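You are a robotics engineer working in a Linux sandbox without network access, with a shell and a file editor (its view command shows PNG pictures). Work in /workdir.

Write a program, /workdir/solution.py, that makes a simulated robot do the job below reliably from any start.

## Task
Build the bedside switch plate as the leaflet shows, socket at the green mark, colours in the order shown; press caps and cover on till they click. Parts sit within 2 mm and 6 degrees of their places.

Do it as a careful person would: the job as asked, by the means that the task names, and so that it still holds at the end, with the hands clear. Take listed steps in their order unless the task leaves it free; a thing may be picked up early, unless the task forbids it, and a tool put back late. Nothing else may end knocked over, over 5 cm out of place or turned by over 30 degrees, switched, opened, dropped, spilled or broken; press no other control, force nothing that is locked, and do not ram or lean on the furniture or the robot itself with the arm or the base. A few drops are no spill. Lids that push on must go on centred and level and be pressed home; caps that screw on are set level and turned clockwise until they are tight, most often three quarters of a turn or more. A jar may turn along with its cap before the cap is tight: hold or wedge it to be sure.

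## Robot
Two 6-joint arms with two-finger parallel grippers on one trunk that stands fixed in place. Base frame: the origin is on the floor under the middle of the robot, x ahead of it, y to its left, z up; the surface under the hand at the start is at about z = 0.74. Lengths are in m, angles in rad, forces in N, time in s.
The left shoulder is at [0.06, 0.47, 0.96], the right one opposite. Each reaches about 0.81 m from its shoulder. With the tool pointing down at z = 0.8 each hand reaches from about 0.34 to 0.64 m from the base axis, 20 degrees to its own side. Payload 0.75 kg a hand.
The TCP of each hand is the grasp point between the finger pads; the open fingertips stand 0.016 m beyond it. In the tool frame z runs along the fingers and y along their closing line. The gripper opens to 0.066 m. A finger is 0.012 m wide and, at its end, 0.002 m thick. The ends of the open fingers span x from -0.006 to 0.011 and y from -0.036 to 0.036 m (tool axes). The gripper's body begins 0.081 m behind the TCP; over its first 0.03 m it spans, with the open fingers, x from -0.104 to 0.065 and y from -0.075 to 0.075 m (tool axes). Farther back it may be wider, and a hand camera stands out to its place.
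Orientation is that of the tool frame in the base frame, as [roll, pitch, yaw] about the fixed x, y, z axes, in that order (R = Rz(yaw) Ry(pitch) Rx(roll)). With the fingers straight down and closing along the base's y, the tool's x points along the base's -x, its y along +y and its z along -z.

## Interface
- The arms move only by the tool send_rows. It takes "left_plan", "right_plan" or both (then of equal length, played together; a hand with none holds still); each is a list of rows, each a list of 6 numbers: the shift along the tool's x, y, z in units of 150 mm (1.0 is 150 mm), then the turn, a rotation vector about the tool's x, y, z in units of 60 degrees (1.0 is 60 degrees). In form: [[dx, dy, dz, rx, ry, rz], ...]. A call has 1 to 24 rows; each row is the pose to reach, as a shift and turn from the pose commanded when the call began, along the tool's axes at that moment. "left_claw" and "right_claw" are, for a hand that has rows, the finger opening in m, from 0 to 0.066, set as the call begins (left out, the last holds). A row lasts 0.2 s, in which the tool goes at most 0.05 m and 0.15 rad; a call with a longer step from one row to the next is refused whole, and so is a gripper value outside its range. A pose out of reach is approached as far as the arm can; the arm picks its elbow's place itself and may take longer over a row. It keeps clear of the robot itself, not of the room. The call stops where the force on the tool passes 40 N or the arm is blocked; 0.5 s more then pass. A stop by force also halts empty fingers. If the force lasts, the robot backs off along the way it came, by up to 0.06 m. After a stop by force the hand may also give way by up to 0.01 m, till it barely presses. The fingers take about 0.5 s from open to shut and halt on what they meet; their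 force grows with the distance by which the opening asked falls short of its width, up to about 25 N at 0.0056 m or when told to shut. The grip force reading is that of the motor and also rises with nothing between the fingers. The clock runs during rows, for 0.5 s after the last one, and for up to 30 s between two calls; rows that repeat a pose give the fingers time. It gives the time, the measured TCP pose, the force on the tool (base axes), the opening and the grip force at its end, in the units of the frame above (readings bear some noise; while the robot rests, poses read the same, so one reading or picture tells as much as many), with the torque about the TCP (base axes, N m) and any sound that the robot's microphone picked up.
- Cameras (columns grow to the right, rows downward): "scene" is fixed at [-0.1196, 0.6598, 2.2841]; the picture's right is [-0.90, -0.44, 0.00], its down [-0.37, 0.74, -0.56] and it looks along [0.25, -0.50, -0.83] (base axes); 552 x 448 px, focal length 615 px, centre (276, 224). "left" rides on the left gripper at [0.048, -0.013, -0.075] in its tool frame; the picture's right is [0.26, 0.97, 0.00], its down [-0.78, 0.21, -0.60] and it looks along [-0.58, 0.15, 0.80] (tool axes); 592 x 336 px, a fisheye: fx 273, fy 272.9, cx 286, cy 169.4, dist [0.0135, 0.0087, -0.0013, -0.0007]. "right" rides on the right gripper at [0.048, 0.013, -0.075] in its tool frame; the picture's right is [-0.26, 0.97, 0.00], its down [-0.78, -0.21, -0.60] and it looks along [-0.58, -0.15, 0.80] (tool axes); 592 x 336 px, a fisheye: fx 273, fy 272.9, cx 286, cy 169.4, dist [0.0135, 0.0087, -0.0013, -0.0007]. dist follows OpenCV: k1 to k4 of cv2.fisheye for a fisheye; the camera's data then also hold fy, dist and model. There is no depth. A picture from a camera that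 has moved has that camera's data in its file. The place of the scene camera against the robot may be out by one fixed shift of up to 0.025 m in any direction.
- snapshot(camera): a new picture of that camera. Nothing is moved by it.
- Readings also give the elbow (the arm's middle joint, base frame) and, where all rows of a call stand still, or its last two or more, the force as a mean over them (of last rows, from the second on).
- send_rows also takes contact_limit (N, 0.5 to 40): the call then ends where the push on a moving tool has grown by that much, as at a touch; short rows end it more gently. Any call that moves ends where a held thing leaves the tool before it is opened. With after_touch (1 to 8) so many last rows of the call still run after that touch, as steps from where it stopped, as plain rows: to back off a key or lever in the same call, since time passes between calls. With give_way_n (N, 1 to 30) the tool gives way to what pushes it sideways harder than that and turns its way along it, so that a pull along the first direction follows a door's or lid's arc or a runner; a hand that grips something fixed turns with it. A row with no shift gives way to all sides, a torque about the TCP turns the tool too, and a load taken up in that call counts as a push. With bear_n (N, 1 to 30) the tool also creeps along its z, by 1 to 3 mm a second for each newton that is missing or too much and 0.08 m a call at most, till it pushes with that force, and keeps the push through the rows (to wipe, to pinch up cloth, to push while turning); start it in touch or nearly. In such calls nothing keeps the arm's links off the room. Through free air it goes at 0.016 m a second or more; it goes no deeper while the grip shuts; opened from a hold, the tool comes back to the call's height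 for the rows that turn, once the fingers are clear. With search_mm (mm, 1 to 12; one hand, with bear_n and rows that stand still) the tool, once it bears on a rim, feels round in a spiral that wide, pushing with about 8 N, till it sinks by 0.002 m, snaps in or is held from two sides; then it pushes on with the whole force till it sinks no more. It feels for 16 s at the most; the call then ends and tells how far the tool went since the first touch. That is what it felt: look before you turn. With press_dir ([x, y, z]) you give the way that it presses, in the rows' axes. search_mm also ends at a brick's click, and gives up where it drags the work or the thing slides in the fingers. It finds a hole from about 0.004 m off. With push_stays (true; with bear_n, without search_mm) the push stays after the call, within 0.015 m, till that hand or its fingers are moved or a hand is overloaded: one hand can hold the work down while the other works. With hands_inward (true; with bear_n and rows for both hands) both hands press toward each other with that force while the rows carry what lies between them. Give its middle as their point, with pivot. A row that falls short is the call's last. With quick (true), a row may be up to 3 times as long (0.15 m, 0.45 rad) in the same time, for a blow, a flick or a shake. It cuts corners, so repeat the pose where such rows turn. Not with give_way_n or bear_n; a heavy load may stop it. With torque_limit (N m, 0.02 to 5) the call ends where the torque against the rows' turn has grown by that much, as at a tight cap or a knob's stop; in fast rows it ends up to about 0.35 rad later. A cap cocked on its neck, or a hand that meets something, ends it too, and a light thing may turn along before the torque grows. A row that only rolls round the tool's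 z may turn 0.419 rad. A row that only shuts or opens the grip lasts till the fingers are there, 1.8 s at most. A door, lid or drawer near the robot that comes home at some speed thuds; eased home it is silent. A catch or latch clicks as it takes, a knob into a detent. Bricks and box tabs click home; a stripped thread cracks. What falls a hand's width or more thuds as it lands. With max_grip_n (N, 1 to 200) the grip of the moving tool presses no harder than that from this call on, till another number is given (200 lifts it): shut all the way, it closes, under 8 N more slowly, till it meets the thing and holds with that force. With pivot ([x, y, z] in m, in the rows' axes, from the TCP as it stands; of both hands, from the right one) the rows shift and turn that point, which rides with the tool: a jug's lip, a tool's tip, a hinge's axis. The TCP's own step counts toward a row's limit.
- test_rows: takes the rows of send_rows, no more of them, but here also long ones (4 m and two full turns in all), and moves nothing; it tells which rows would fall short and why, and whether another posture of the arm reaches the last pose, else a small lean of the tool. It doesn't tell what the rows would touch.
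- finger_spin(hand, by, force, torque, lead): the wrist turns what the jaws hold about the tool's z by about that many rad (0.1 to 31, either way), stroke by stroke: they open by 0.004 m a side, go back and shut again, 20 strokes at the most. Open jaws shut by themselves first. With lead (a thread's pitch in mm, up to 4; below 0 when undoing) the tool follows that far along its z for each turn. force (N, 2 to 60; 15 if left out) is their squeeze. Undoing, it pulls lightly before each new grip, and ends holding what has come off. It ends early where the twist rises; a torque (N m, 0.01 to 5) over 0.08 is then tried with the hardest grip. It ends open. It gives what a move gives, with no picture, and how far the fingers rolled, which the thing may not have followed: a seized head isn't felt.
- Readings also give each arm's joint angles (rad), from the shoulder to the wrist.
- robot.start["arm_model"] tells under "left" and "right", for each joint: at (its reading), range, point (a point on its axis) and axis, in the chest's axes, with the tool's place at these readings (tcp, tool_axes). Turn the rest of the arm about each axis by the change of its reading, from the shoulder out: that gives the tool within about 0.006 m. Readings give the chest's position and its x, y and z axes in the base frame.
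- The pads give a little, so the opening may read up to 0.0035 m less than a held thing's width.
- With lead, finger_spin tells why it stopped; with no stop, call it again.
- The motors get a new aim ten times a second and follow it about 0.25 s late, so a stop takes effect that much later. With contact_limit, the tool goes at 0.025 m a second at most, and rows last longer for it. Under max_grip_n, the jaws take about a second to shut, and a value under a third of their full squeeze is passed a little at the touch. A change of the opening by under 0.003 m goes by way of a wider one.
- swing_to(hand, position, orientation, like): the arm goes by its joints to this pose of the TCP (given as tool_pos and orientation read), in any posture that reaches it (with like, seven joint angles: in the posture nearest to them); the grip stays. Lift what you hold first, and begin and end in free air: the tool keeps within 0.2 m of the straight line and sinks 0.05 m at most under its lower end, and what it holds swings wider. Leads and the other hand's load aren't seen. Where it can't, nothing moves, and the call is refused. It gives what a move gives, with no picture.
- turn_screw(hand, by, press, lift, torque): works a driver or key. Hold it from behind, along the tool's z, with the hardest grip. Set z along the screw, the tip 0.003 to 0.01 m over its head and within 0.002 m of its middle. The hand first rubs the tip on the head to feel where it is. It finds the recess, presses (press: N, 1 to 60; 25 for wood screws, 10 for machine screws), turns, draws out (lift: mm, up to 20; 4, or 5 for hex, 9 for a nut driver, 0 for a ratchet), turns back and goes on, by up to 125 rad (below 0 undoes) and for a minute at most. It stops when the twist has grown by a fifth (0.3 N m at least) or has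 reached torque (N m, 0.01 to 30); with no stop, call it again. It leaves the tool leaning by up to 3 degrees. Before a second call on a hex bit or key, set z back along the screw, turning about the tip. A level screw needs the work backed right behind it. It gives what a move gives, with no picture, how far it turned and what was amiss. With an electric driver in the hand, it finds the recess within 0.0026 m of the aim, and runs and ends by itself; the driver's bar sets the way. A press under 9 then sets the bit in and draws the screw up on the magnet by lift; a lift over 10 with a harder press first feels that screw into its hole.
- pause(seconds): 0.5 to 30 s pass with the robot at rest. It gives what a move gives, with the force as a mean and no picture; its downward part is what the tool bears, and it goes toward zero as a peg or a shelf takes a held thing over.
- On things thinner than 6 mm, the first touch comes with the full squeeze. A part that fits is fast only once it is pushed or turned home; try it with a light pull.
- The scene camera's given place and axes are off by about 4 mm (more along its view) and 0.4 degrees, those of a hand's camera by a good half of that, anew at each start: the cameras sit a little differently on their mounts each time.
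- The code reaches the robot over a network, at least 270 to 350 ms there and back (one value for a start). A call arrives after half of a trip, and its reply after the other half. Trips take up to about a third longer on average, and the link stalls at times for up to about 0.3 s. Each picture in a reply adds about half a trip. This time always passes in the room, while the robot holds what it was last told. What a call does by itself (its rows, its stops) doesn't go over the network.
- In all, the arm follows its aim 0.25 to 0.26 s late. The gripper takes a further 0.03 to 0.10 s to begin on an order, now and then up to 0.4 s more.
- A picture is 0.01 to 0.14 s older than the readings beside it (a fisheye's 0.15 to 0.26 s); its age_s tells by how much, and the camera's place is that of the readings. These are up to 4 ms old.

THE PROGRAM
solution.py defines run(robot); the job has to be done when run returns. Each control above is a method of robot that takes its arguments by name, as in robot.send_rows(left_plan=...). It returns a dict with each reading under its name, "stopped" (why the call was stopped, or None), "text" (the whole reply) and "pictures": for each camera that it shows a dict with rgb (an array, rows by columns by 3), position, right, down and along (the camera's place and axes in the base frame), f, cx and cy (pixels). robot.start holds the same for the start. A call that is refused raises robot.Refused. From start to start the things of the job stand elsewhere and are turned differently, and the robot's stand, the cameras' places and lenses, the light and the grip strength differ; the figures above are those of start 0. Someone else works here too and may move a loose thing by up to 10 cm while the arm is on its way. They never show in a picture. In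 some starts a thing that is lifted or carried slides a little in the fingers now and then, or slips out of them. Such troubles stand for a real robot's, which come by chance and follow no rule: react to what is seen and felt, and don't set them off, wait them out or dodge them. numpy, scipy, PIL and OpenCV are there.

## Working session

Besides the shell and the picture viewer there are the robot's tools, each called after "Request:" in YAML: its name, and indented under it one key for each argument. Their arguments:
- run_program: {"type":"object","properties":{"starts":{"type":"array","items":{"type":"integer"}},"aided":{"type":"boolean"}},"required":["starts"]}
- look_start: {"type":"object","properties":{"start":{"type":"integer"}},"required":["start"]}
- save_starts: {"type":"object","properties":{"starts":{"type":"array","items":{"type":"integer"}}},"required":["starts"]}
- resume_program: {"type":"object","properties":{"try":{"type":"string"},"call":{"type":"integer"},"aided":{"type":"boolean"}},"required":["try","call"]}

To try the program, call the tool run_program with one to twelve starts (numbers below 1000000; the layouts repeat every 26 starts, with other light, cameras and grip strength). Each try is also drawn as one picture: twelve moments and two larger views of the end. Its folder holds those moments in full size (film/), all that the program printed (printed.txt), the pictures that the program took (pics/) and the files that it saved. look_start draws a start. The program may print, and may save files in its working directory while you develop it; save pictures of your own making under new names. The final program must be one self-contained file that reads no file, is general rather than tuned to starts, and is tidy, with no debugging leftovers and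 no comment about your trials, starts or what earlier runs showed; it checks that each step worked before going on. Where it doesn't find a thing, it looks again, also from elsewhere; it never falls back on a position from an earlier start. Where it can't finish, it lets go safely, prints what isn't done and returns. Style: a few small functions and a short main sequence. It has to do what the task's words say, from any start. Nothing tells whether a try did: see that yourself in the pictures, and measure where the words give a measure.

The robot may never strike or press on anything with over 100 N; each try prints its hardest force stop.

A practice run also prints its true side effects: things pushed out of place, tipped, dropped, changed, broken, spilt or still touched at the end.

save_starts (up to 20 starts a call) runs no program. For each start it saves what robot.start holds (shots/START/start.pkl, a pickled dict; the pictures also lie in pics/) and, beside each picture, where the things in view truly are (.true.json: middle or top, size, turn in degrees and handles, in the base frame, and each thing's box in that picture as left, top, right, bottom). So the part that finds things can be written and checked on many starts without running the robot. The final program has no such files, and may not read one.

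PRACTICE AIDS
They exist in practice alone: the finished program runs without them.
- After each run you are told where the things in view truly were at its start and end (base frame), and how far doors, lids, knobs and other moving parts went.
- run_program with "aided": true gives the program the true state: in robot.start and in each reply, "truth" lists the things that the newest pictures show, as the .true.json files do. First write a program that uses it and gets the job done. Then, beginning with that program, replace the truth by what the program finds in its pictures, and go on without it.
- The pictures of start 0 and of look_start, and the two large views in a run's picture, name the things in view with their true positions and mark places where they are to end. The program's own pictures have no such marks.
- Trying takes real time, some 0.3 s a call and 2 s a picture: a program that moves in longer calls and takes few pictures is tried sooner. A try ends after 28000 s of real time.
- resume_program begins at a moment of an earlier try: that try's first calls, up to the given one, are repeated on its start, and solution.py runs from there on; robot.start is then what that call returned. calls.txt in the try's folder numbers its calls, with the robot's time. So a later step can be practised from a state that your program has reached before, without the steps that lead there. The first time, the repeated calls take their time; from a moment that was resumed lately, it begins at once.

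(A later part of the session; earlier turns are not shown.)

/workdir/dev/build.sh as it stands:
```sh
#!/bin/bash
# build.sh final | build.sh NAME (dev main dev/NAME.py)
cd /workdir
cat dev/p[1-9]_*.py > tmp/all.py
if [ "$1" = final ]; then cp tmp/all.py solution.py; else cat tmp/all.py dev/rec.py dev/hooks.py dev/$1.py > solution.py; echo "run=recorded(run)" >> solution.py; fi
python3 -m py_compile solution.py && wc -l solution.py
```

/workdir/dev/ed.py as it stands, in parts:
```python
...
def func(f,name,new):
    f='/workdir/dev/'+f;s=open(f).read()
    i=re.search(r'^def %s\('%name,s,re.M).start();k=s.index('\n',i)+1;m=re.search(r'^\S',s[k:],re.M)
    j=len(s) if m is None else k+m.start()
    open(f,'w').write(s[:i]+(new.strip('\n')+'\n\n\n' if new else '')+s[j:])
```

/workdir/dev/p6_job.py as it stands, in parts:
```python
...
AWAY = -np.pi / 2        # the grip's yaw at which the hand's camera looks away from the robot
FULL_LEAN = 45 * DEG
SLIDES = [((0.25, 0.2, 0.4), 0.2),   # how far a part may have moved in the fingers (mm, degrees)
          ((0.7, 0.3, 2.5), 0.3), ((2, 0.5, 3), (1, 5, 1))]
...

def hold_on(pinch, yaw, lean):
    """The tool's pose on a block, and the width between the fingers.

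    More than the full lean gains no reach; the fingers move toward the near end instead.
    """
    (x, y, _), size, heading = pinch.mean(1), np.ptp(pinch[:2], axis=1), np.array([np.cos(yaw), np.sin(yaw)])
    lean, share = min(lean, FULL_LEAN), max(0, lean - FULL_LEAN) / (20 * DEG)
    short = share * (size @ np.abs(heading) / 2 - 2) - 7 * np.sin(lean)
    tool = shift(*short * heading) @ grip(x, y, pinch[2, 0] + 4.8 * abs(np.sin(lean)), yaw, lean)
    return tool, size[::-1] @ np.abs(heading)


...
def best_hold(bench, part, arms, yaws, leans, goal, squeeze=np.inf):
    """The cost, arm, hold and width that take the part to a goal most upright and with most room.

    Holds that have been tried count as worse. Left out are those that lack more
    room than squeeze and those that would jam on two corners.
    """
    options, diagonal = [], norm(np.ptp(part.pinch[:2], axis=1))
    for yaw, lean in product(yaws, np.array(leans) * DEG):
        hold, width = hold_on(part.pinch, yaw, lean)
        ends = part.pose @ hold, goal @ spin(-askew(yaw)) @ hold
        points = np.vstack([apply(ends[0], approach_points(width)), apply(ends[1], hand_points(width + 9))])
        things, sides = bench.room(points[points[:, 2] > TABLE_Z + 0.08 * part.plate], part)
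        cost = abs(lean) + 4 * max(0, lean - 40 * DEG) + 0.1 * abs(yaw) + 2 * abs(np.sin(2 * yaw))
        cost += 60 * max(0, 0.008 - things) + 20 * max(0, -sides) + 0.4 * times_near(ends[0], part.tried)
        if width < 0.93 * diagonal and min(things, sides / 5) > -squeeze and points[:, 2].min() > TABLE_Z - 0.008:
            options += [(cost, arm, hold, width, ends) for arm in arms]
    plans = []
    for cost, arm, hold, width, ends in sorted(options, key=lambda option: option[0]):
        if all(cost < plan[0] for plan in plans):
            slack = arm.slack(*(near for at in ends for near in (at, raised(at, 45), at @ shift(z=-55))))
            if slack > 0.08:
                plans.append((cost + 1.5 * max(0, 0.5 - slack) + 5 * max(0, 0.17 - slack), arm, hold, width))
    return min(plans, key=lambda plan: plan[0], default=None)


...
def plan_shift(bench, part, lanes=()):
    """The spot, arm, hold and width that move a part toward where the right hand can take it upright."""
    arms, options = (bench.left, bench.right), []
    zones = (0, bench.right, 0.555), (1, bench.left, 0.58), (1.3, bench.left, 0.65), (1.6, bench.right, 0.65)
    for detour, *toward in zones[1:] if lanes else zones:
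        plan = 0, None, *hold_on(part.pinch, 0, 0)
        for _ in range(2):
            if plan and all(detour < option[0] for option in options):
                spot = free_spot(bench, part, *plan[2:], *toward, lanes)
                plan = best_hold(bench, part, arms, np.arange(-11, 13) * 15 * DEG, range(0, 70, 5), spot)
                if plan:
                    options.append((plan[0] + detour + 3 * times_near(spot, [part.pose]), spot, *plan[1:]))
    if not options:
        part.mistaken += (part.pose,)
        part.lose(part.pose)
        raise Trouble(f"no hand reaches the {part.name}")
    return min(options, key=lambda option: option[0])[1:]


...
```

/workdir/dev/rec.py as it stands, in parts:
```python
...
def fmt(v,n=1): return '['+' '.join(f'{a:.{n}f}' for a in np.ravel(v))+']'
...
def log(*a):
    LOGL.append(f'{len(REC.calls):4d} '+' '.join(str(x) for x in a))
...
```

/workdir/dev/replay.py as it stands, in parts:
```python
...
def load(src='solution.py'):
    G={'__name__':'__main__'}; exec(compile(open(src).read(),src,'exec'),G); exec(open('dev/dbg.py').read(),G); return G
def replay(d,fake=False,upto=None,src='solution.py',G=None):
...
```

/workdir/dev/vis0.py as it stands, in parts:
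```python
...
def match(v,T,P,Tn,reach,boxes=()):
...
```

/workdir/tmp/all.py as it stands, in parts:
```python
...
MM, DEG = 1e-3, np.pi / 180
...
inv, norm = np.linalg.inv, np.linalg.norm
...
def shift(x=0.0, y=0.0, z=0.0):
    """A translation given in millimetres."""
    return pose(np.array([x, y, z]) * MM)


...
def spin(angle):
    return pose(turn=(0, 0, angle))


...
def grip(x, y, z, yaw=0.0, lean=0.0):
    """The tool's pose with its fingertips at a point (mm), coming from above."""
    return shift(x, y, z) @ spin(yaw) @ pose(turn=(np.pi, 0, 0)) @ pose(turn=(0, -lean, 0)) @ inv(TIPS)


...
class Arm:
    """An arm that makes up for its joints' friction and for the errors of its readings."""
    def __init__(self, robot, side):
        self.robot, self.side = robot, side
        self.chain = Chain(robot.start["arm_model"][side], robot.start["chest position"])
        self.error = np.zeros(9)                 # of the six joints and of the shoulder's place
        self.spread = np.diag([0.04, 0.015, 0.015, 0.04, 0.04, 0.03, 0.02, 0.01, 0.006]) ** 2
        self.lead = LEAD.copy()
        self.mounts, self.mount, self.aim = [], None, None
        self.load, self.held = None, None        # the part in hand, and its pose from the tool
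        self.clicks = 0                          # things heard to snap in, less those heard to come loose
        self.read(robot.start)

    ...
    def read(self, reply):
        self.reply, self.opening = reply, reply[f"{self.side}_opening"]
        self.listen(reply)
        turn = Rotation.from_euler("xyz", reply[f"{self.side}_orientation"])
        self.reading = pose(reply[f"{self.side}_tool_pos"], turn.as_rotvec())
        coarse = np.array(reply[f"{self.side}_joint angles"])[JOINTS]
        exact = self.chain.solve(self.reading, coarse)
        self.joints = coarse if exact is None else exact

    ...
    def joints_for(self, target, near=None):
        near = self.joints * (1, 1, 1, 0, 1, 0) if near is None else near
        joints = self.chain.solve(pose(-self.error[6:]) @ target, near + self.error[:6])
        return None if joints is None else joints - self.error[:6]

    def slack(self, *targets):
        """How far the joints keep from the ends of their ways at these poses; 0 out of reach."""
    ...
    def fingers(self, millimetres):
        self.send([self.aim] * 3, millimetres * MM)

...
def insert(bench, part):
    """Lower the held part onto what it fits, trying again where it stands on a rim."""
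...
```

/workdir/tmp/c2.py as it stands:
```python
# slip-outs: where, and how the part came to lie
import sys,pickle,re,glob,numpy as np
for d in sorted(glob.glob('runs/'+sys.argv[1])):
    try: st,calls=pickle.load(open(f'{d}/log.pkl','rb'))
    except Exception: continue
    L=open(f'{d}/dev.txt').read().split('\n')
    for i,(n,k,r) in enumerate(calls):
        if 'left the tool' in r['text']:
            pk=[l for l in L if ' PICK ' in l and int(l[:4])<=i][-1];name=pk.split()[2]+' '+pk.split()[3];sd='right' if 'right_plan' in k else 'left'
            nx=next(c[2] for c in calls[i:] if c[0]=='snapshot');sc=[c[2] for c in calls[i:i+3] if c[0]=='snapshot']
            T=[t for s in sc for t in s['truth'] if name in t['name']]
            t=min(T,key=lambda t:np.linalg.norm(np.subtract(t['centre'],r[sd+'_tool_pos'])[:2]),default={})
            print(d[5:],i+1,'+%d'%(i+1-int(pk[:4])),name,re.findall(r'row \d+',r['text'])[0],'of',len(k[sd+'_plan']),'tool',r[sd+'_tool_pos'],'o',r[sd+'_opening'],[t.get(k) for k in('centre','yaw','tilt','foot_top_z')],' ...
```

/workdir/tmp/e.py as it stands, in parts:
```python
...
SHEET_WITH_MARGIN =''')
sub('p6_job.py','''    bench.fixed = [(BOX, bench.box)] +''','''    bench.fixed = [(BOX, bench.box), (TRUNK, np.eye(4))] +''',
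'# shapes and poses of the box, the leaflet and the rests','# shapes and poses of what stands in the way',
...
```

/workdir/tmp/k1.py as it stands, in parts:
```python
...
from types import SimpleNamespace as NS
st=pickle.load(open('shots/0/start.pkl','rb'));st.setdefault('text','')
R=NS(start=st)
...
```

View /workdir/tmp/a.png

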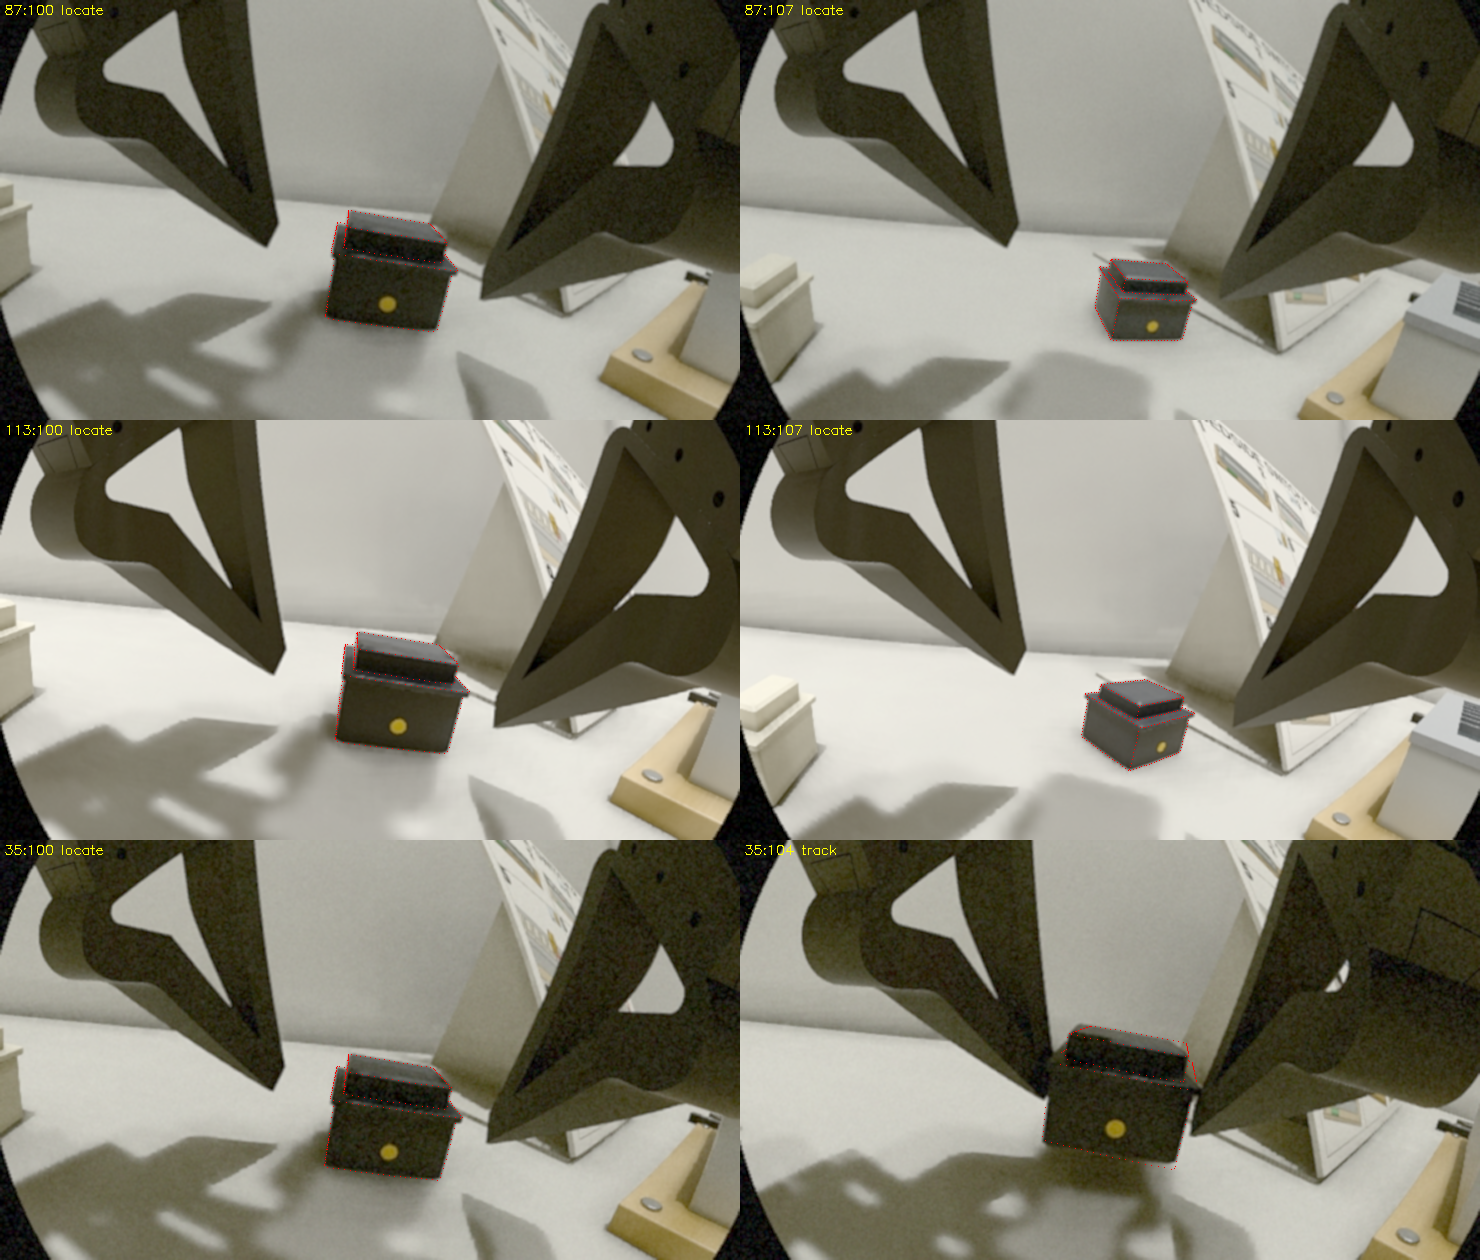

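```bash
cd /workdir && cat > tmp/k3.py <<'E'
import sys;sys.path.insert(0,'dev')
from replay import *
G=load();globals().update({k:v for k,v in G.items() if k!='__name__'})
from types import SimpleNamespace as NS
st=pickle.load(open('shots/0/start.pkl','rb'));st.setdefault('text','')
A=Arm(NS(start=st),'left')
print(st['arm_model']['left']['range'])
for off in (0,14,26):
  for z in (16.4,22,30):
    o=[]
    for lean in (0,20,30,40,45,50,55,60,65):
        lo,hi=400,900
        for _ in range(10):
            D=(lo+hi)/2
            at=shift(60,470,740)@spin(-.7)@grip(D,0,z,np.pi+off*DEG,lean*DEG)
            if A.slack(at)>.08: lo=D
            else: hi=D
        j=A.joints_for(shift(60,470,740)@spin(-.7)@grip(lo,0,z,np.pi+off*DEG,lean*DEG))
        o.append('%d:%d(%.2f %.2f)'%(lean,lo,j[1],j[2]))
    print(off,z,*o)
for f in sorted(glob.glob('runs/02[45]_*/log.pkl')):
    st,calls=pickle.load(open(f,'rb'))
    D=pickle.load(open(f.replace('log','data'),'rb'))
    o=[]
    for s in ('left','right'):
        J=np.array([c[2][s+'_joint angles'] for c in calls if isinstance(c[2],dict) and s+'_joint angles' in c[2]])
        o+=[J[:,1].max(),fmt(np.median([d['error'] for d in D if d.get('side')==s],0)*1e3,0)]
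    print(f[5:-8],*o)
E
python3 tmp/k3.py
```

```text
[[-3.05433, 3.05433], [-1.81514, 1.22173], [0.0, 0.0], [0.03491, 3.10669], [-3.05433, 3.05433], [-1.8326, 2.19911], [-3.05433, 3.05433]]Traceback (most recent call last):
  File "/workdir/tmp/k3.py", line 19, in <module>
    o.append('%d:%d(%.2f %.2f)'%(lean,lo,j[1],j[2]))
                                         ~^^^
TypeError: 'NoneType' object is not subscriptable
```

```bash
cd /workdir && sed -i 's/^A=Arm(NS(start=st),.left.)/A=Arm(NS(start=st),"left");A.chain.limits[5]=(-9,9)/' tmp/k3.py && python3 tmp/k3.py
```

```text
[[-3.05433, 3.05433], [-1.81514, 1.22173], [0.0, 0.0], [0.03491, 3.10669], [-3.05433, 3.05433], [-1.8326, 2.19911], [-3.05433, 3.05433]]Traceback (most recent call last):
  File "/workdir/tmp/k3.py", line 19, in <module>
    o.append('%d:%d(%.2f %.2f)'%(lean,lo,j[1],j[2]))
                                         ~^^^
TypeError: 'NoneType' object is not subscriptable
```

```bash
cd /workdir && sed -i "s/o.append('%d:%d(%.2f %.2f)'%(lean,lo,j\[1\],j\[2\]))/o.append('%d:%d(%.2f %.2f)'%(lean,lo,j[1],j[2]) if j is not None else '%d:-'%lean)/; s/lo,hi=400,900/lo,hi=500+2.5*lean,800/" tmp/k3.py && python3 tmp/k3.py
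```

```text
[[-3.05433, 3.05433], [-1.81514, 1.22173], [0.0, 0.0], [0.03491, 3.10669], [-3.05433, 3.05433], [-1.8326, 2.19911], [-3.05433, 3.05433]]
0 16.4 0:596(1.21 0.50) 20:668(1.20 0.54) 30:699(1.20 0.59) 40:725(1.20 0.66) 45:735(1.21 0.71) 50:- 55:- 60:- 65:-
0 22 0:596(1.20 0.48) 20:669(1.21 0.52) 30:700(1.20 0.57) 40:726(1.21 0.64) 45:737(1.20 0.69) 50:- 55:- 60:- 65:-
0 30 0:597(1.21 0.45) 20:670(1.20 0.49) 30:702(1.20 0.54) 40:729(1.21 0.61) 45:739(1.20 0.66) 50:- 55:- 60:- 65:-
14 16.4 0:596(1.20 0.50) 20:665(1.20 0.54) 30:696(1.21 0.59) 40:720(1.21 0.66) 45:729(1.20 0.71) 50:736(1.21 0.76) 55:741(1.20 0.81) 60:743(1.21 0.87) 65:741(1.21 0.93)
14 22 0:596(1.20 0.48) 20:666(1.21 0.52) 30:697(1.20 0.57) 40:721(1.21 0.64) 45:731(1.21 0.69) 50:738(1.20 0.74) 55:743(1.21 0.79) 60:745(1.21 0.85) 65:745(1.21 0.91)
14 30 0:597(1.20 0.45) 20:667(1.20 0.49) 30:698(1.20 0.54) 40:724(1.20 0.62) 45:734(1.21 0.66) 50:741(1.21 0.71) 55:747(1.21 0.76) 60:750(1.21 0.82) 65:749(1.21 0.88)
26 16.4 0:596(1.21 0.50) 20:660(1.21 0.54) 30:687(1.20 0.59) 40:708(1.20 0.66) 45:716(1.21 0.71) 50:721(1.20 0.76) 55:724(1.20 0.81) 60:725(1.21 0.87) 65:723(1.21 0.93)
26 22 0:596(1.20 0.48) 20:661(1.21 0.52) 30:688(1.20 0.57) 40:709(1.21 0.64) 45:717(1.20 0.69) 50:723(1.20 0.74) 55:727(1.21 0.79) 60:728(1.21 0.85) 65:726(1.21 0.91)
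26 30 0:597(1.21 0.45) 20:662(1.20 0.49) 30:689(1.20 0.54) 40:712(1.21 0.62) 45:720(1.20 0.66) 50:727(1.21 0.71) 55:731(1.21 0.76) 60:732(1.21 0.82) 65:731(1.21 0.88)
024_start104 1.168 [37 4 11 -36 -35 -33 21 -2 6] 0.984 [-18 11 -13 -48 -21 -11 -9 3 2]
024_start105 1.143 [45 5 -1 12 49 -46 42 21 4] 1.031 [-54 9 -25 7 -1 -54 -22 19 -1]
024_start107 1.105 [18 3 -1 19 17 -1 14 15 3] 1.016 [-38 0 -1 24 20 -41 -9 14 2]
024_start108 1.19 [-59 8 -5 -14 -6 30 -49 -23 3] 1.147 [61 3 -7 13 -16 62 10 -24 2]
024_start118 1.131 [35 11 -4 -33 -5 6 22 -5 8] 1.119 [-4 8 -8 -90 -6 7 -7 -2 2]
024_start87 1.194 [-5 1 -2 -4 -22 27 -12 2 1] 0.813 [-3 -2 -3 27 -9 -7 -3 -1 0]
024_start88 1.112 [22 -4 -1 39 -26 22 12 18 0] 1.122 [-46 2 -10 18 -1 -48 -19 17 0]
024_start89 1.129 [10 1 -2 71 -8 26 8 21 3] 1.03 [-44 4 -1 16 33 -43 -16 14 3]
024_start90 1.166 [-13 -5 4 39 19 20 -4 13 1] 1.112 [-22 -3 -12 61 31 -25 -8 10 -1]
024_start95 1.126 [7 5 1 1 15 92 18 -18 5] 0.997 [20 15 -10 -112 -26 35 3 -14 3]
024_start96 1.084 [57 0 7 -48 6 -79 21 21 4] 1.077 [-66 3 -2 56 -22 -69 -25 25 1]
024_start97 1.115 [-74 11 -0 14 12 -3 -46 -17 8] 1.045 [60 2 -12 40 -24 58 14 -23 -0]
025_start107 1.201 [18 1 0 18 17 -2 15 13 3] 1.049 [-39 -3 -4 23 28 -41 -8 14 -2]
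025_start113 1.155 [-9 -1 -3 -6 -18 26 -14 2 -0] 1.183 [0 -4 3 23 -23 -1 -5 0 0]
025_start114 1.122 [27 -2 1 37 -30 28 14 22 1] 1.11 [-46 3 -10 20 2 -48 -16 18 1]
025_start116 1.176 [-12 -7 8 36 18 22 -3 12 4] 1.101 [-23 -3 -14 64 40 -27 -6 10 -3]
025_start130 1.182 [35 4 11 -37 -34 -35 18 -0 7] 0.993 [-12 5 -2 -57 -34 -3 -9 2 2]
025_start133 1.173 [16 -0 0 22 17 -0 15 12 3] 1.056 [-36 -2 -10 22 30 -36 -9 13 -1]
025_start144 1.173 [36 10 0 -36 -10 14 22 -7 6] 1.161 [-1 9 -5 -93 -13 11 -7 -4 3]
025_start27 1.201 [47 7 -8 12 58 -46 41 22 1] 1.049 [-59 10 -26 7 1 -57 -26 21 0]
025_start29 1.182 [17 13 -9 16 12 3 5 15 10] 1.065 [-39 -0 -7 21 27 -38 -13 15 1]
025_start30 1.197 [-61 4 -5 -17 -8 29 -50 -25 3] 1.18 [63 0 -2 15 -16 62 13 -25 1]
025_start35 1.183 [-11 4 -3 -7 -23 27 -17 -1 3] 1.183 [1 -3 2 24 -19 0 -7 -0 2]
025_start87 1.161 [-5 0 -1 -6 -21 31 -12 2 2] 1.222 [-1 -2 1 26 -18 -6 -3 -1 1]
```

```bash
cd /workdir && python3 - <<'E'
import sys
sys.path.insert(0,'dev'); from ed import *
func('p6_job.py','hold_on','''def hold_on(pinch, yaw, lean):
    """The tool's pose on a block, and the width between the fingers.

    For the farthest reaches the fingers move toward the block's near end, and lean no more.
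    """
    (x, y, _), size, heading = pinch.mean(1), np.ptp(pinch[:2], axis=1), np.array([np.cos(yaw), np.sin(yaw)])
    lean, share = min(lean, 55 * DEG), max(0, lean / DEG - 45) / 20
    short = share * (np.ptp(size * np.abs(heading)) / 2 - 2) - 7 * np.sin(lean)
    tool = shift(*short * heading) @ grip(x, y, pinch[2, 0] + 4.8 * abs(np.sin(lean)), yaw, lean)
    return tool, size[::-1] @ np.abs(heading)
''')
sub('p6_job.py','''FULL_LEAN = 45 * DEG
''','',''' + 5 * max(0, 0.17 - slack)''','',
'''    zones = (0, bench.right, 0.555), (1, bench.left, 0.58), (1.3, bench.left, 0.65), (1.6, bench.right, 0.65)
    for detour, *toward in zones[1:] if lanes else zones:
''','''    zones = [(0, right, 0.47), (0.2, left, 0.5)] if lanes else [(0, right, 0.555)]
    for detour, *toward in zones + [(1, left, 0.58), (1.3, left, 0.65), (1.6, right, 0.65)]:
''','''    arms, options = (bench.left, bench.right), []
''','''    left, right, options = bench.left, bench.right, []
''','best_hold(bench, part, arms, np.arange(-11','best_hold(bench, part, (left, right), np.arange(-11')
E
dev/build.sh m3 && time (echo 3 9 1 4 | P=1 xargs -P2 -n2 python3 tmp/dry.py | sort -sn | cut -c1-220); cat tmp/c3.py
```

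```text
1408 solution.py
1 57s cl17@8 16 r0 l25 l45 l30 r0 r8 l0 r0 l0 r0 l0 r0 l0 r0 l0 r0 r4 r8 r0 r0 r0 r0 r0 r0 []
1 PLAN socket module left lean45 s-4 yaw-90 [527 134] room -4 0 slack 0.18 0.72
1 PLAN lamp module left lean25 s-2 yaw-90 [343 150] room 25 33 slack 0.62 0.67
1 PLAN socket module left lean45 s-4 yaw-90 [599 102] room 18 12 slack 0.18 0.78
1 PLAN socket module left lean30 s-3 yaw-90 [351 -26] room 20 28 slack 0.52 0.71
1 PLAN switch module left lean0 s0 yaw0 [383 -18] room 8 22 slack 0.62 0.40
1 PLAN switch module left lean0 s0 yaw0 [359 -2] room 18 27 slack 1.02 0.66
1 PLAN switch module left lean0 s0 yaw180 [343 6] room 15 19 slack 1.16 0.74
1 PLAN switch module left lean0 s0 yaw180 [359 -2] room 75 22 slack 0.86 0.62
1 PLAN lamp module left lean0 s0 yaw-90 [343 6] room 61 11 slack 1.20 0.75
3 70s cl51@1 16 r0 l20 l50 r12 r25 r4 l20 r0 l20 r0 l20 r0 l20 r0 l35 r0 r12 r0 r0 r0 r16 r0 r0 r0 []
3 PLAN socket module left lean50 s-1 yaw-105 [409 -42] room -4 15 slack 0.28 0.84
3 PLAN switch module left lean20 s-2 yaw-90 [393 110] room 20 12 slack 0.47 0.92
3 PLAN socket module left lean50 s-1 yaw-105 [409 -42] room 9 15 slack 0.28 0.84
3 PLAN switch module right lean25 s-2 yaw0 [409 -42] room 7 8 slack 0.51 0.93
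3 PLAN switch module left lean20 s-2 yaw-90 [401 -34] room 12 36 slack 0.92 0.51
3 PLAN switch module left lean20 s-2 yaw-90 [401 -34] room 15 36 slack 0.84 0.51
3 PLAN switch module left lean20 s-2 yaw-90 [401 -34] room 49 36 slack 0.73 0.51
3 PLAN switch module left lean20 s-2 yaw-90 [401 -34] room 75 36 slack 1.02 0.51
3 PLAN lamp module left lean35 s-4 yaw180 [409 -42] room 58 19 slack 0.54 0.88
4 33s cl25@7 16 r0 l15 r0 r12 r12 l0 r0 l0 r0 l50 r0 l35 r0 r0 r0 r0 r8 r8 r0 r0 r0 []
4 PLAN socket module left lean15 s-1 yaw-90 [351 -26] room 15 40 slack 0.51 0.70
4 PLAN switch module left lean0 s0 yaw0 [367 -10] room 31 22 slack 0.85 0.56
4 PLAN switch module left lean0 s0 yaw180 [351 -2] room 53 22 slack 1.29 0.65
4 PLAN switch module left lean50 s-3 yaw180 [375 -18] room 17 8 slack 0.20 0.72
4 PLAN lamp module left lean35 s-4 yaw180 [375 -18] room 7 28 slack 0.51 0.67
9 55s cl39@10 16 r0 l55 l30 r0 r8 l0 r0 l0 r0 l0 r0 l25 r0 r35 r0 r0 r12 r0 r12 r0 r0 r0 r0 []
9 PLAN socket module left lean55 s4 yaw-90 [559 54] room 4 8 slack 0.13 0.86
9 PLAN socket module left lean30 s-3 yaw-90 [351 -2] room 9 28 slack 0.49 0.80
9 PLAN switch module left lean0 s0 yaw0 [367 -10] room 29 22 slack 0.83 0.56
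9 PLAN switch module left lean0 s0 yaw180 [367 -10] room 40 22 slack 1.16 0.52
9 PLAN switch module left lean0 s0 yaw-90 [359 -10] room 37 34 slack 1.11 0.57
9 PLAN switch module left lean25 s-2 yaw-90 [375 -18] room 70 40 slack 0.46 0.79
9 PLAN lamp module right lean35 s-4 yaw-90 [375 -18] room 0 36 slack 0.42 0.95
# c3.py RUN FROM TO : moves + truth changes of things on the box (box frame, mm from seat)
import sys,pickle,re
d,a,b=sys.argv[1],int(sys.argv[2]),int(sys.argv[3])
st,calls=pickle.load(open(f'runs/{d}/log.pkl','rb'));L=open(f'runs/{d}/dev.txt').read().split('\n')
bx=[t['centre'][0]+.08 for r in [st]+[c[2] for c in calls] for t in r.get('truth') or [] if t['name']=='blue dispenser pump head']
bx=bx[0] if bx else .485
seen=set()
for c in range(a,min(b,len(calls))+1):
    n,k,r=calls[c-1];out=[]
    for l in L:
        if l[:4].strip()==str(c) and ' cal ' not in l:
            m=re.match(r'.* move r \[(\S+) (\S+) (\S+)\] miss \[(\S+) (\S+) (\S+).*F (\[.*\]) (o\S+)',l)
            if m: v=[float(x) for x in m.groups()[:6]];out.append('mv(%.0f %.0f %.0f) miss(%.0f %.0f %.0f) F%s'%(-190-v[1],v[0]-bx*1e3,v[2]-797,-v[4],v[3],v[5],m[7]))
            else: out.append(l[5:70])
    if n=='snapshot' or len(sys.argv)>4:
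        for t in r.get('truth') or []:
            if 'centre' in t and 'yaw' in t and t['centre'][2]>.78 and 'pump' not in t['name']:
                z0=.802 if 'cover' in t['name'] else .794 if 'frame' in t['name'] else .79 if 'module' in t['name'] else .805
                p=[round((-.19-t['centre'][1])*1e3),round((t['centre'][0]-bx)*1e3),round((t['centre'][2]-z0)*1e3)]
                s='%s%s y%.0f t%s'%(t['name'][:5],p,t['yaw']+90,t.get('tilt'))
                if 'cover' in t['name'] or abs(p[2])>0 or abs(p[1])>1 or t.get('tilt'): out.append(s.replace(' tNone','').replace(', ',' '))
    if out: print(c,' | '.join(out))
real	2m6.144s
user	3m34.136s
sys	0m2.002s
```

```bash
cd /workdir && python3 tmp/c2.py '0[12]*' | cut -c1-200 | head -20; python3 tmp/c3.py 025_start133 344 385 | cut -c1-150
```

```text
015_start64 558 +9 cover plate row 8 of 14 tool [0.3951, -0.2662, 0.8231] o 0.0 [[0.36, -0.32, 0.757], -92.0, 0, [0.752, 0.762]] gf 24.2
016_start62 504 +9 cover plate row 15 of 15 tool [0.4424, -0.1928, 0.8503] o 0.0 [[0.47, -0.205, 0.812], -90.0, 16, [0.791, 0.832]] gf 33.5
016_start66 70 +11 grid frame row 6 of 6 tool [0.488, -0.19, 0.8379] o 0.0 [[0.485, -0.184, 0.803], -90.0, 0, [0.801, 0.806]] gf 32.6
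021_start79 216 +27 switch module row 1 of 7 tool [0.4853, -0.1829, 0.8359] o 0.0 [[0.485, -0.179, 0.79], -90.0, 0, [0.773, 0.808]] gf None
021_start82 105 +10 socket module row 9 of 12 tool [0.4241, -0.0653, 0.8566] o 0.0 [[0.375, -0.016, 0.761], -92.0, 85, [0.738, 0.785]] gf 33.4
021_start87 201 +10 switch module row 14 of 14 tool [0.4849, -0.1994, 0.8622] o 0.0 [[0.486, -0.201, 0.804], -90.0, 34, [0.777, 0.83]] gf 27.9
023_start89 124 +10 socket module row 10 of 18 tool [0.4367, -0.0204, 0.8489] o 0.0 [[0.505, 0.041, 0.761], -64.0, 85, [0.738, 0.785]] gf 33.0
025_start87 120 +10 socket module row 8 of 22 tool [0.5882, -0.0615, 0.9058] o 0.0 [[0.62, -0.042, 0.762], -119.0, 87, [0.739, 0.784]] gf 27.8
344 mv(-146 -124 -28) miss(-0 1 3) F[3 4 4]
346 mv(-147 -124 -15) miss(0 0 -2) F[-1 -1 -8]
347 track 0.81 [-0.6 0.6 0.9 0.3 0.4 0.1]
348 mv(74 -8 54) miss(1 0 -2) F[-4 -1 3]
349 track 0.78 [0.4 0.0 -1.3 0.5 -1.2 -0.3] | pilot[79 0 46] y0 t1
350 mv(74 -8 43) miss(0 1 0) F[3 3 4]
351 track 0.76 [-0.0 0.0 0.3 -0.3 0.9 -0.1] | pilot[77 0 38] y0 t0
352 mv(73 -8 35) miss(-1 0 0) F[1 -0 5]
353 track 0.76 [0.2 0.1 0.1 -0.1 -1.0 0.0] | pilot[75 -1 29] y0 t0
354 mv(74 -8 24) miss(-1 2 5) F[4 2 13]
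355 mv(74 -8 43) miss(-0 0 -2) F[-1 -1 -8]
356 track 0.79 [-0.0 0.1 1.0 -0.0 1.3 0.5] | pilot[77 0 34] y0 t1
357 mv(73 -8 34) miss(-2 0 -0) F[-19 -8 2]
358 track 0.77 [-0.4 0.0 0.4 -0.0 0.1 0.1] | pilot[74 0 28] y0 t1
359 mv(73 -8 22) miss(-0 1 6) F[-1 1 9]
360 mv(74 -8 41) miss(-0 -1 -1) F[-2 -2 -8]
361 track 0.75 [-0.0 0.1 -1.0 0.3 -1.4 -0.4] | pilot[76 -1 34] y0 t1
362 mv(74 -8 33) miss(-1 -1 -1) F[-15 -6 2]
363 track 0.78 [-0.2 0.1 -0.4 -0.0 0.1 -0.1] | pilot[76 -1 26] y0 t1
364 mv(74 -8 23) miss(-1 2 6) F[0 -0 10]
365 mv(74 -8 42) miss(0 0 -1) F[-2 -1 -7]
366 track 0.74 [0.1 -0.1 -0.5 0.1 -1.2 -0.3] | pilot[78 1 35] y0 t1
367 mv(74 -7 34) miss(-0 1 3) F[4 2 5]
368 track 0.72 [0.2 0.0 -0.1 0.0 -0.0 0.0] | pilot[77 2 31] y0 t1
369 mv(74 -7 23) miss(-1 2 6) F[1 2 10]
370 mv(73 -8 42) miss(-1 3 2) F[11 4 -7]
371 track 0.76 [-0.1 -0.2 0.4 0.0 0.4 -0.1] | pilot[75 3 38] y0 t0
372 mv(73 -8 34) miss(-0 1 1) F[1 0 4]
373 track 0.75 [0.0 -0.3 -0.1 0.0 0.0 -0.0] | pilot[76 0 29] y0 t1
374 mv(73 -7 23) miss(1 -0 0) F[-3 -1 4]
375 mv(74 -7 18) miss(0 0 2) F[5 2 6]
376 mv(74 -7 20) miss(-0 -0 -0) F[15 7 -2]
378 mv(74 -7 51) miss(0 -1 -0) F[-2 -1 -8]
379 mv(74 -6 48) miss(0 -0 1) F[4 2 4]
380 mv(74 -6 17) miss(-0 1 11) F[2 -0 18]
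381 mv(74 -6 50) miss(-1 -1 0) F[-0 -1 -8] | NOTE p9:1:0 | PICK socket face right [539 -467 740 -0 0 -68] z [-0.078 0.193 -0
382 mv(287 8 16) miss(-1 -0 1) F[-15 2 2]
383 locate 0.88 [-1.1 -0.5 0.3 0.1 -0.4 -0.1]
384 mv(280 5 -18) miss(1 0 1) F[5 -1 4]
385 locate 0.80 [0.2 -0.4 -0.2 -0.0 -0.1 -0.1]
```

```bash
cd /workdir && cat > tmp/k4.py <<'E'
import glob,re,numpy as np
n=0
for f in sorted(glob.glob('runs/0[12]*/dev.txt')):
    L=open(f).read().split('\n');k=0;o=[]
    for l in L:
        if ' PICK' in l: k=0;name=l.split('PICK ')[1].split(' [')[0];n+=1
        m=re.match(r'\s*(\d+) track (\S+) \[(.*)\]',l)
        if m:
            k+=1;v=np.array(m[3].split(),float)
            if k<=2 and (np.linalg.norm(v[:3])>(3.2 if k==1 else 2.2) or np.abs(v[3:]).max()>5): o.append('%s:%s#%d[%s]'%(m[1],name[:3]+name.split()[1][0].upper()+name.split()[-1][0],k,' '.join('%d'%round(x) for x in v)))
    if o and f>'runs/015': print(f[5:-8].replace('_start','/'),*o)
print(n,len(glob.glob('runs/0[12]*/dev.txt')))
E
python3 tmp/k4.py | cut -c1-200
```

```text
015/61 88:socMr#1[-2 0 -2 -4 -8 -1]
015/64 344:swiMr#2[0 0 -3 0 0 0]
015/67 668:covPr#2[-3 0 0 2 8 1]
015/71 106:socMr#2[0 0 -3 0 1 0]
016/56 165:swiMr#2[0 0 -2 0 1 0] 222:swiMl#1[-1 1 -3 1 -2 0] 224:swiMl#2[1 1 2 0 1 0] 258:swiMr#1[-5 0 0 0 0 0]
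016/58 69:griFr#2[0 0 -7 0 0 0]
016/61 98:socMr#1[-3 1 -1 -3 -6 -2] 369:redRr#1[-2 0 -2 0 9 0]
016/66 69:griFr#2[0 0 -5 0 0 0]
016/71 143:swiMr#2[0 0 -4 0 1 0]
017/58 69:griFr#2[0 0 -8 -1 0 0] 218:swiMr#2[0 0 -2 0 -1 0] 362:redRr#1[-1 0 -2 0 7 0] 364:redRr#2[-2 0 0 0 7 0]
017/61 88:socMr#1[3 -2 -2 -3 -8 0] 95:socMr#2[-3 1 -3 -3 -9 -1]
017/62 199:swiMr#1[-4 0 0 0 0 0] 251:swiMr#1[-3 -1 1 -1 0 0] 321:socFr#2[0 0 -3 -1 1 0]
017/64 100:socMl#1[3 1 -1 -1 0 1] 200:swiMl#2[0 -1 -3 0 -1 0]
017/66 130:swiMr#1[1 0 -1 0 -7 1] 280:swiMl#2[0 1 2 2 2 1] 430:blaRr#2[0 0 -2 0 1 0]
017/81 96:socMl#2[0 -1 -7 -1 0 -1]
021/61 379:redRr#2[-2 0 -1 0 8 0]
021/78 69:griFr#2[0 0 -3 0 0 0] 128:swiMl#2[1 1 3 0 1 0] 289:swiMl#1[-1 1 -3 0 -1 0] 291:swiMl#2[1 1 2 0 1 0]
021/79 200:swiMr#2[1 0 -6 -1 -3 0] 316:swiMr#2[1 0 -3 0 0 0] 341:swiMl#1[-1 1 -3 0 -1 0] 343:swiMl#2[1 1 3 0 0 0] 358:swiMr#2[1 -1 -2 -1 0 0]
021/80 227:swiMl#1[-2 0 -3 1 2 0] 229:swiMl#2[-1 1 4 0 0 0] 265:swiMl#1[4 1 -2 -2 -9 1] 267:swiMl#2[1 1 2 0 0 0]
021/83 163:swiMl#1[2 3 0 1 -2 0] 165:swiMl#2[0 -2 1 -1 0 0] 284:swiMr#1[0 0 3 0 1 0] 313:lamMr#2[2 -1 -2 -1 -3 1] 327:lamMr#2[0 0 -3 0 -1 0]
021/84 129:swiMl#2[-1 -1 2 0 -1 0] 181:swiMr#2[0 1 -3 0 -2 0] 352:redRr#1[-1 1 -2 0 8 0] 354:redRr#2[-2 0 -1 0 8 0] 499:covPr#2[0 0 -3 0 0 0]
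021/85 162:swiMr#1[-5 -1 0 0 1 0] 283:swiMr#1[1 0 -1 0 -9 0] 322:lamMr#2[1 -1 -2 0 -1 0] 458:blaRr#2[1 -1 2 0 0 0]
021/86 305:swiMl#1[2 0 4 -1 0 0]
021/87 69:griFr#2[0 0 -5 0 0 0] 106:socMr#2[1 0 -5 0 -2 0]
022/82 96:socMl#2[0 0 1 8 0 0] 170:swiMl#1[4 0 1 0 -3 0] 250:swiMl#2[1 1 2 -1 0 0] 506:blaRr#2[1 0 3 0 0 0] 548:covPr#2[0 0 -7 0 0 0]
023/61 484:blaRr#2[1 0 4 0 0 0]
023/86 127:swiMl#1[0 -1 -1 -8 -1 1] 260:swiMl#1[0 -1 4 0 2 0]
023/87 91:socMl#2[0 -2 -2 -5 0 0] 106:socMr#2[0 0 -2 0 0 0] 134:swiMl#2[0 7 1 3 1 -1] 146:swiMl#1[-1 4 2 1 0 3] 165:swiMl#1[-1 2 1 7 0 3] 203:swiMl#1[0 -5 4 0 0 1] 241:swiMl#1[0 4 2 7 0 4] 248:swiMl#2
023/90 283:swiMl#2[0 -2 1 -2 -1 0]
023/92 240:swiMl#1[-1 1 -4 0 -2 0] 242:swiMl#2[1 1 3 0 1 0]
023/93 127:swiMl#1[0 -4 3 -6 1 1]
023/94 272:swiMl#1[0 -1 4 1 0 0] 481:blaRr#2[0 0 -2 0 0 0]
024/104 91:socMl#2[0 1 -2 3 0 0] 403:blaRr#2[0 0 -3 0 -1 0]
024/108 294:swiMl#2[0 0 -2 -1 1 0]
024/87 69:griFr#2[0 0 -4 0 0 0]
024/88 69:griFr#2[0 0 -3 0 0 0]
024/89 89:socMl#1[0 6 0 0 0 2] 497:covPr#2[0 0 -6 0 0 0]
024/95 469:oraLr#2[0 0 -2 0 1 0]
024/97 275:swiMl#1[0 -1 4 -1 1 0]
025/113 122:socMr#2[0 3 0 0 1 -3]
025/133 433:blaRr#2[0 0 -3 0 0 0]
025/144 91:socMl#2[0 1 -2 3 0 0] 303:lamMr#2[0 2 -2 4 0 0] 417:whiRr#2[0 0 -2 0 0 0] 479:blaRr#2[-1 1 -2 0 2 0]
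025/27 415:whiRr#2[0 0 -5 0 3 0]
025/29 94:swiMl#1[-2 -2 2 0 1 0] 96:swiMl#2[-1 3 -2 0 0 0] 297:swiMr#2[1 0 -2 0 0 0] 475:bluRr#2[-1 0 -3 0 1 -1]
025/30 401:whiRr#2[0 0 -3 0 0 0]
025/35 106:socMl#2[0 0 -2 -6 -1 0] 399:swiMr#2[0 0 -2 0 -2 -1] 443:socFr#2[0 0 -3 -1 -1 0]
025/87 119:socMr#1[-4 0 0 2 1 1] 144:socMr#1[0 -1 5 -9 0 0]
1935 105
```

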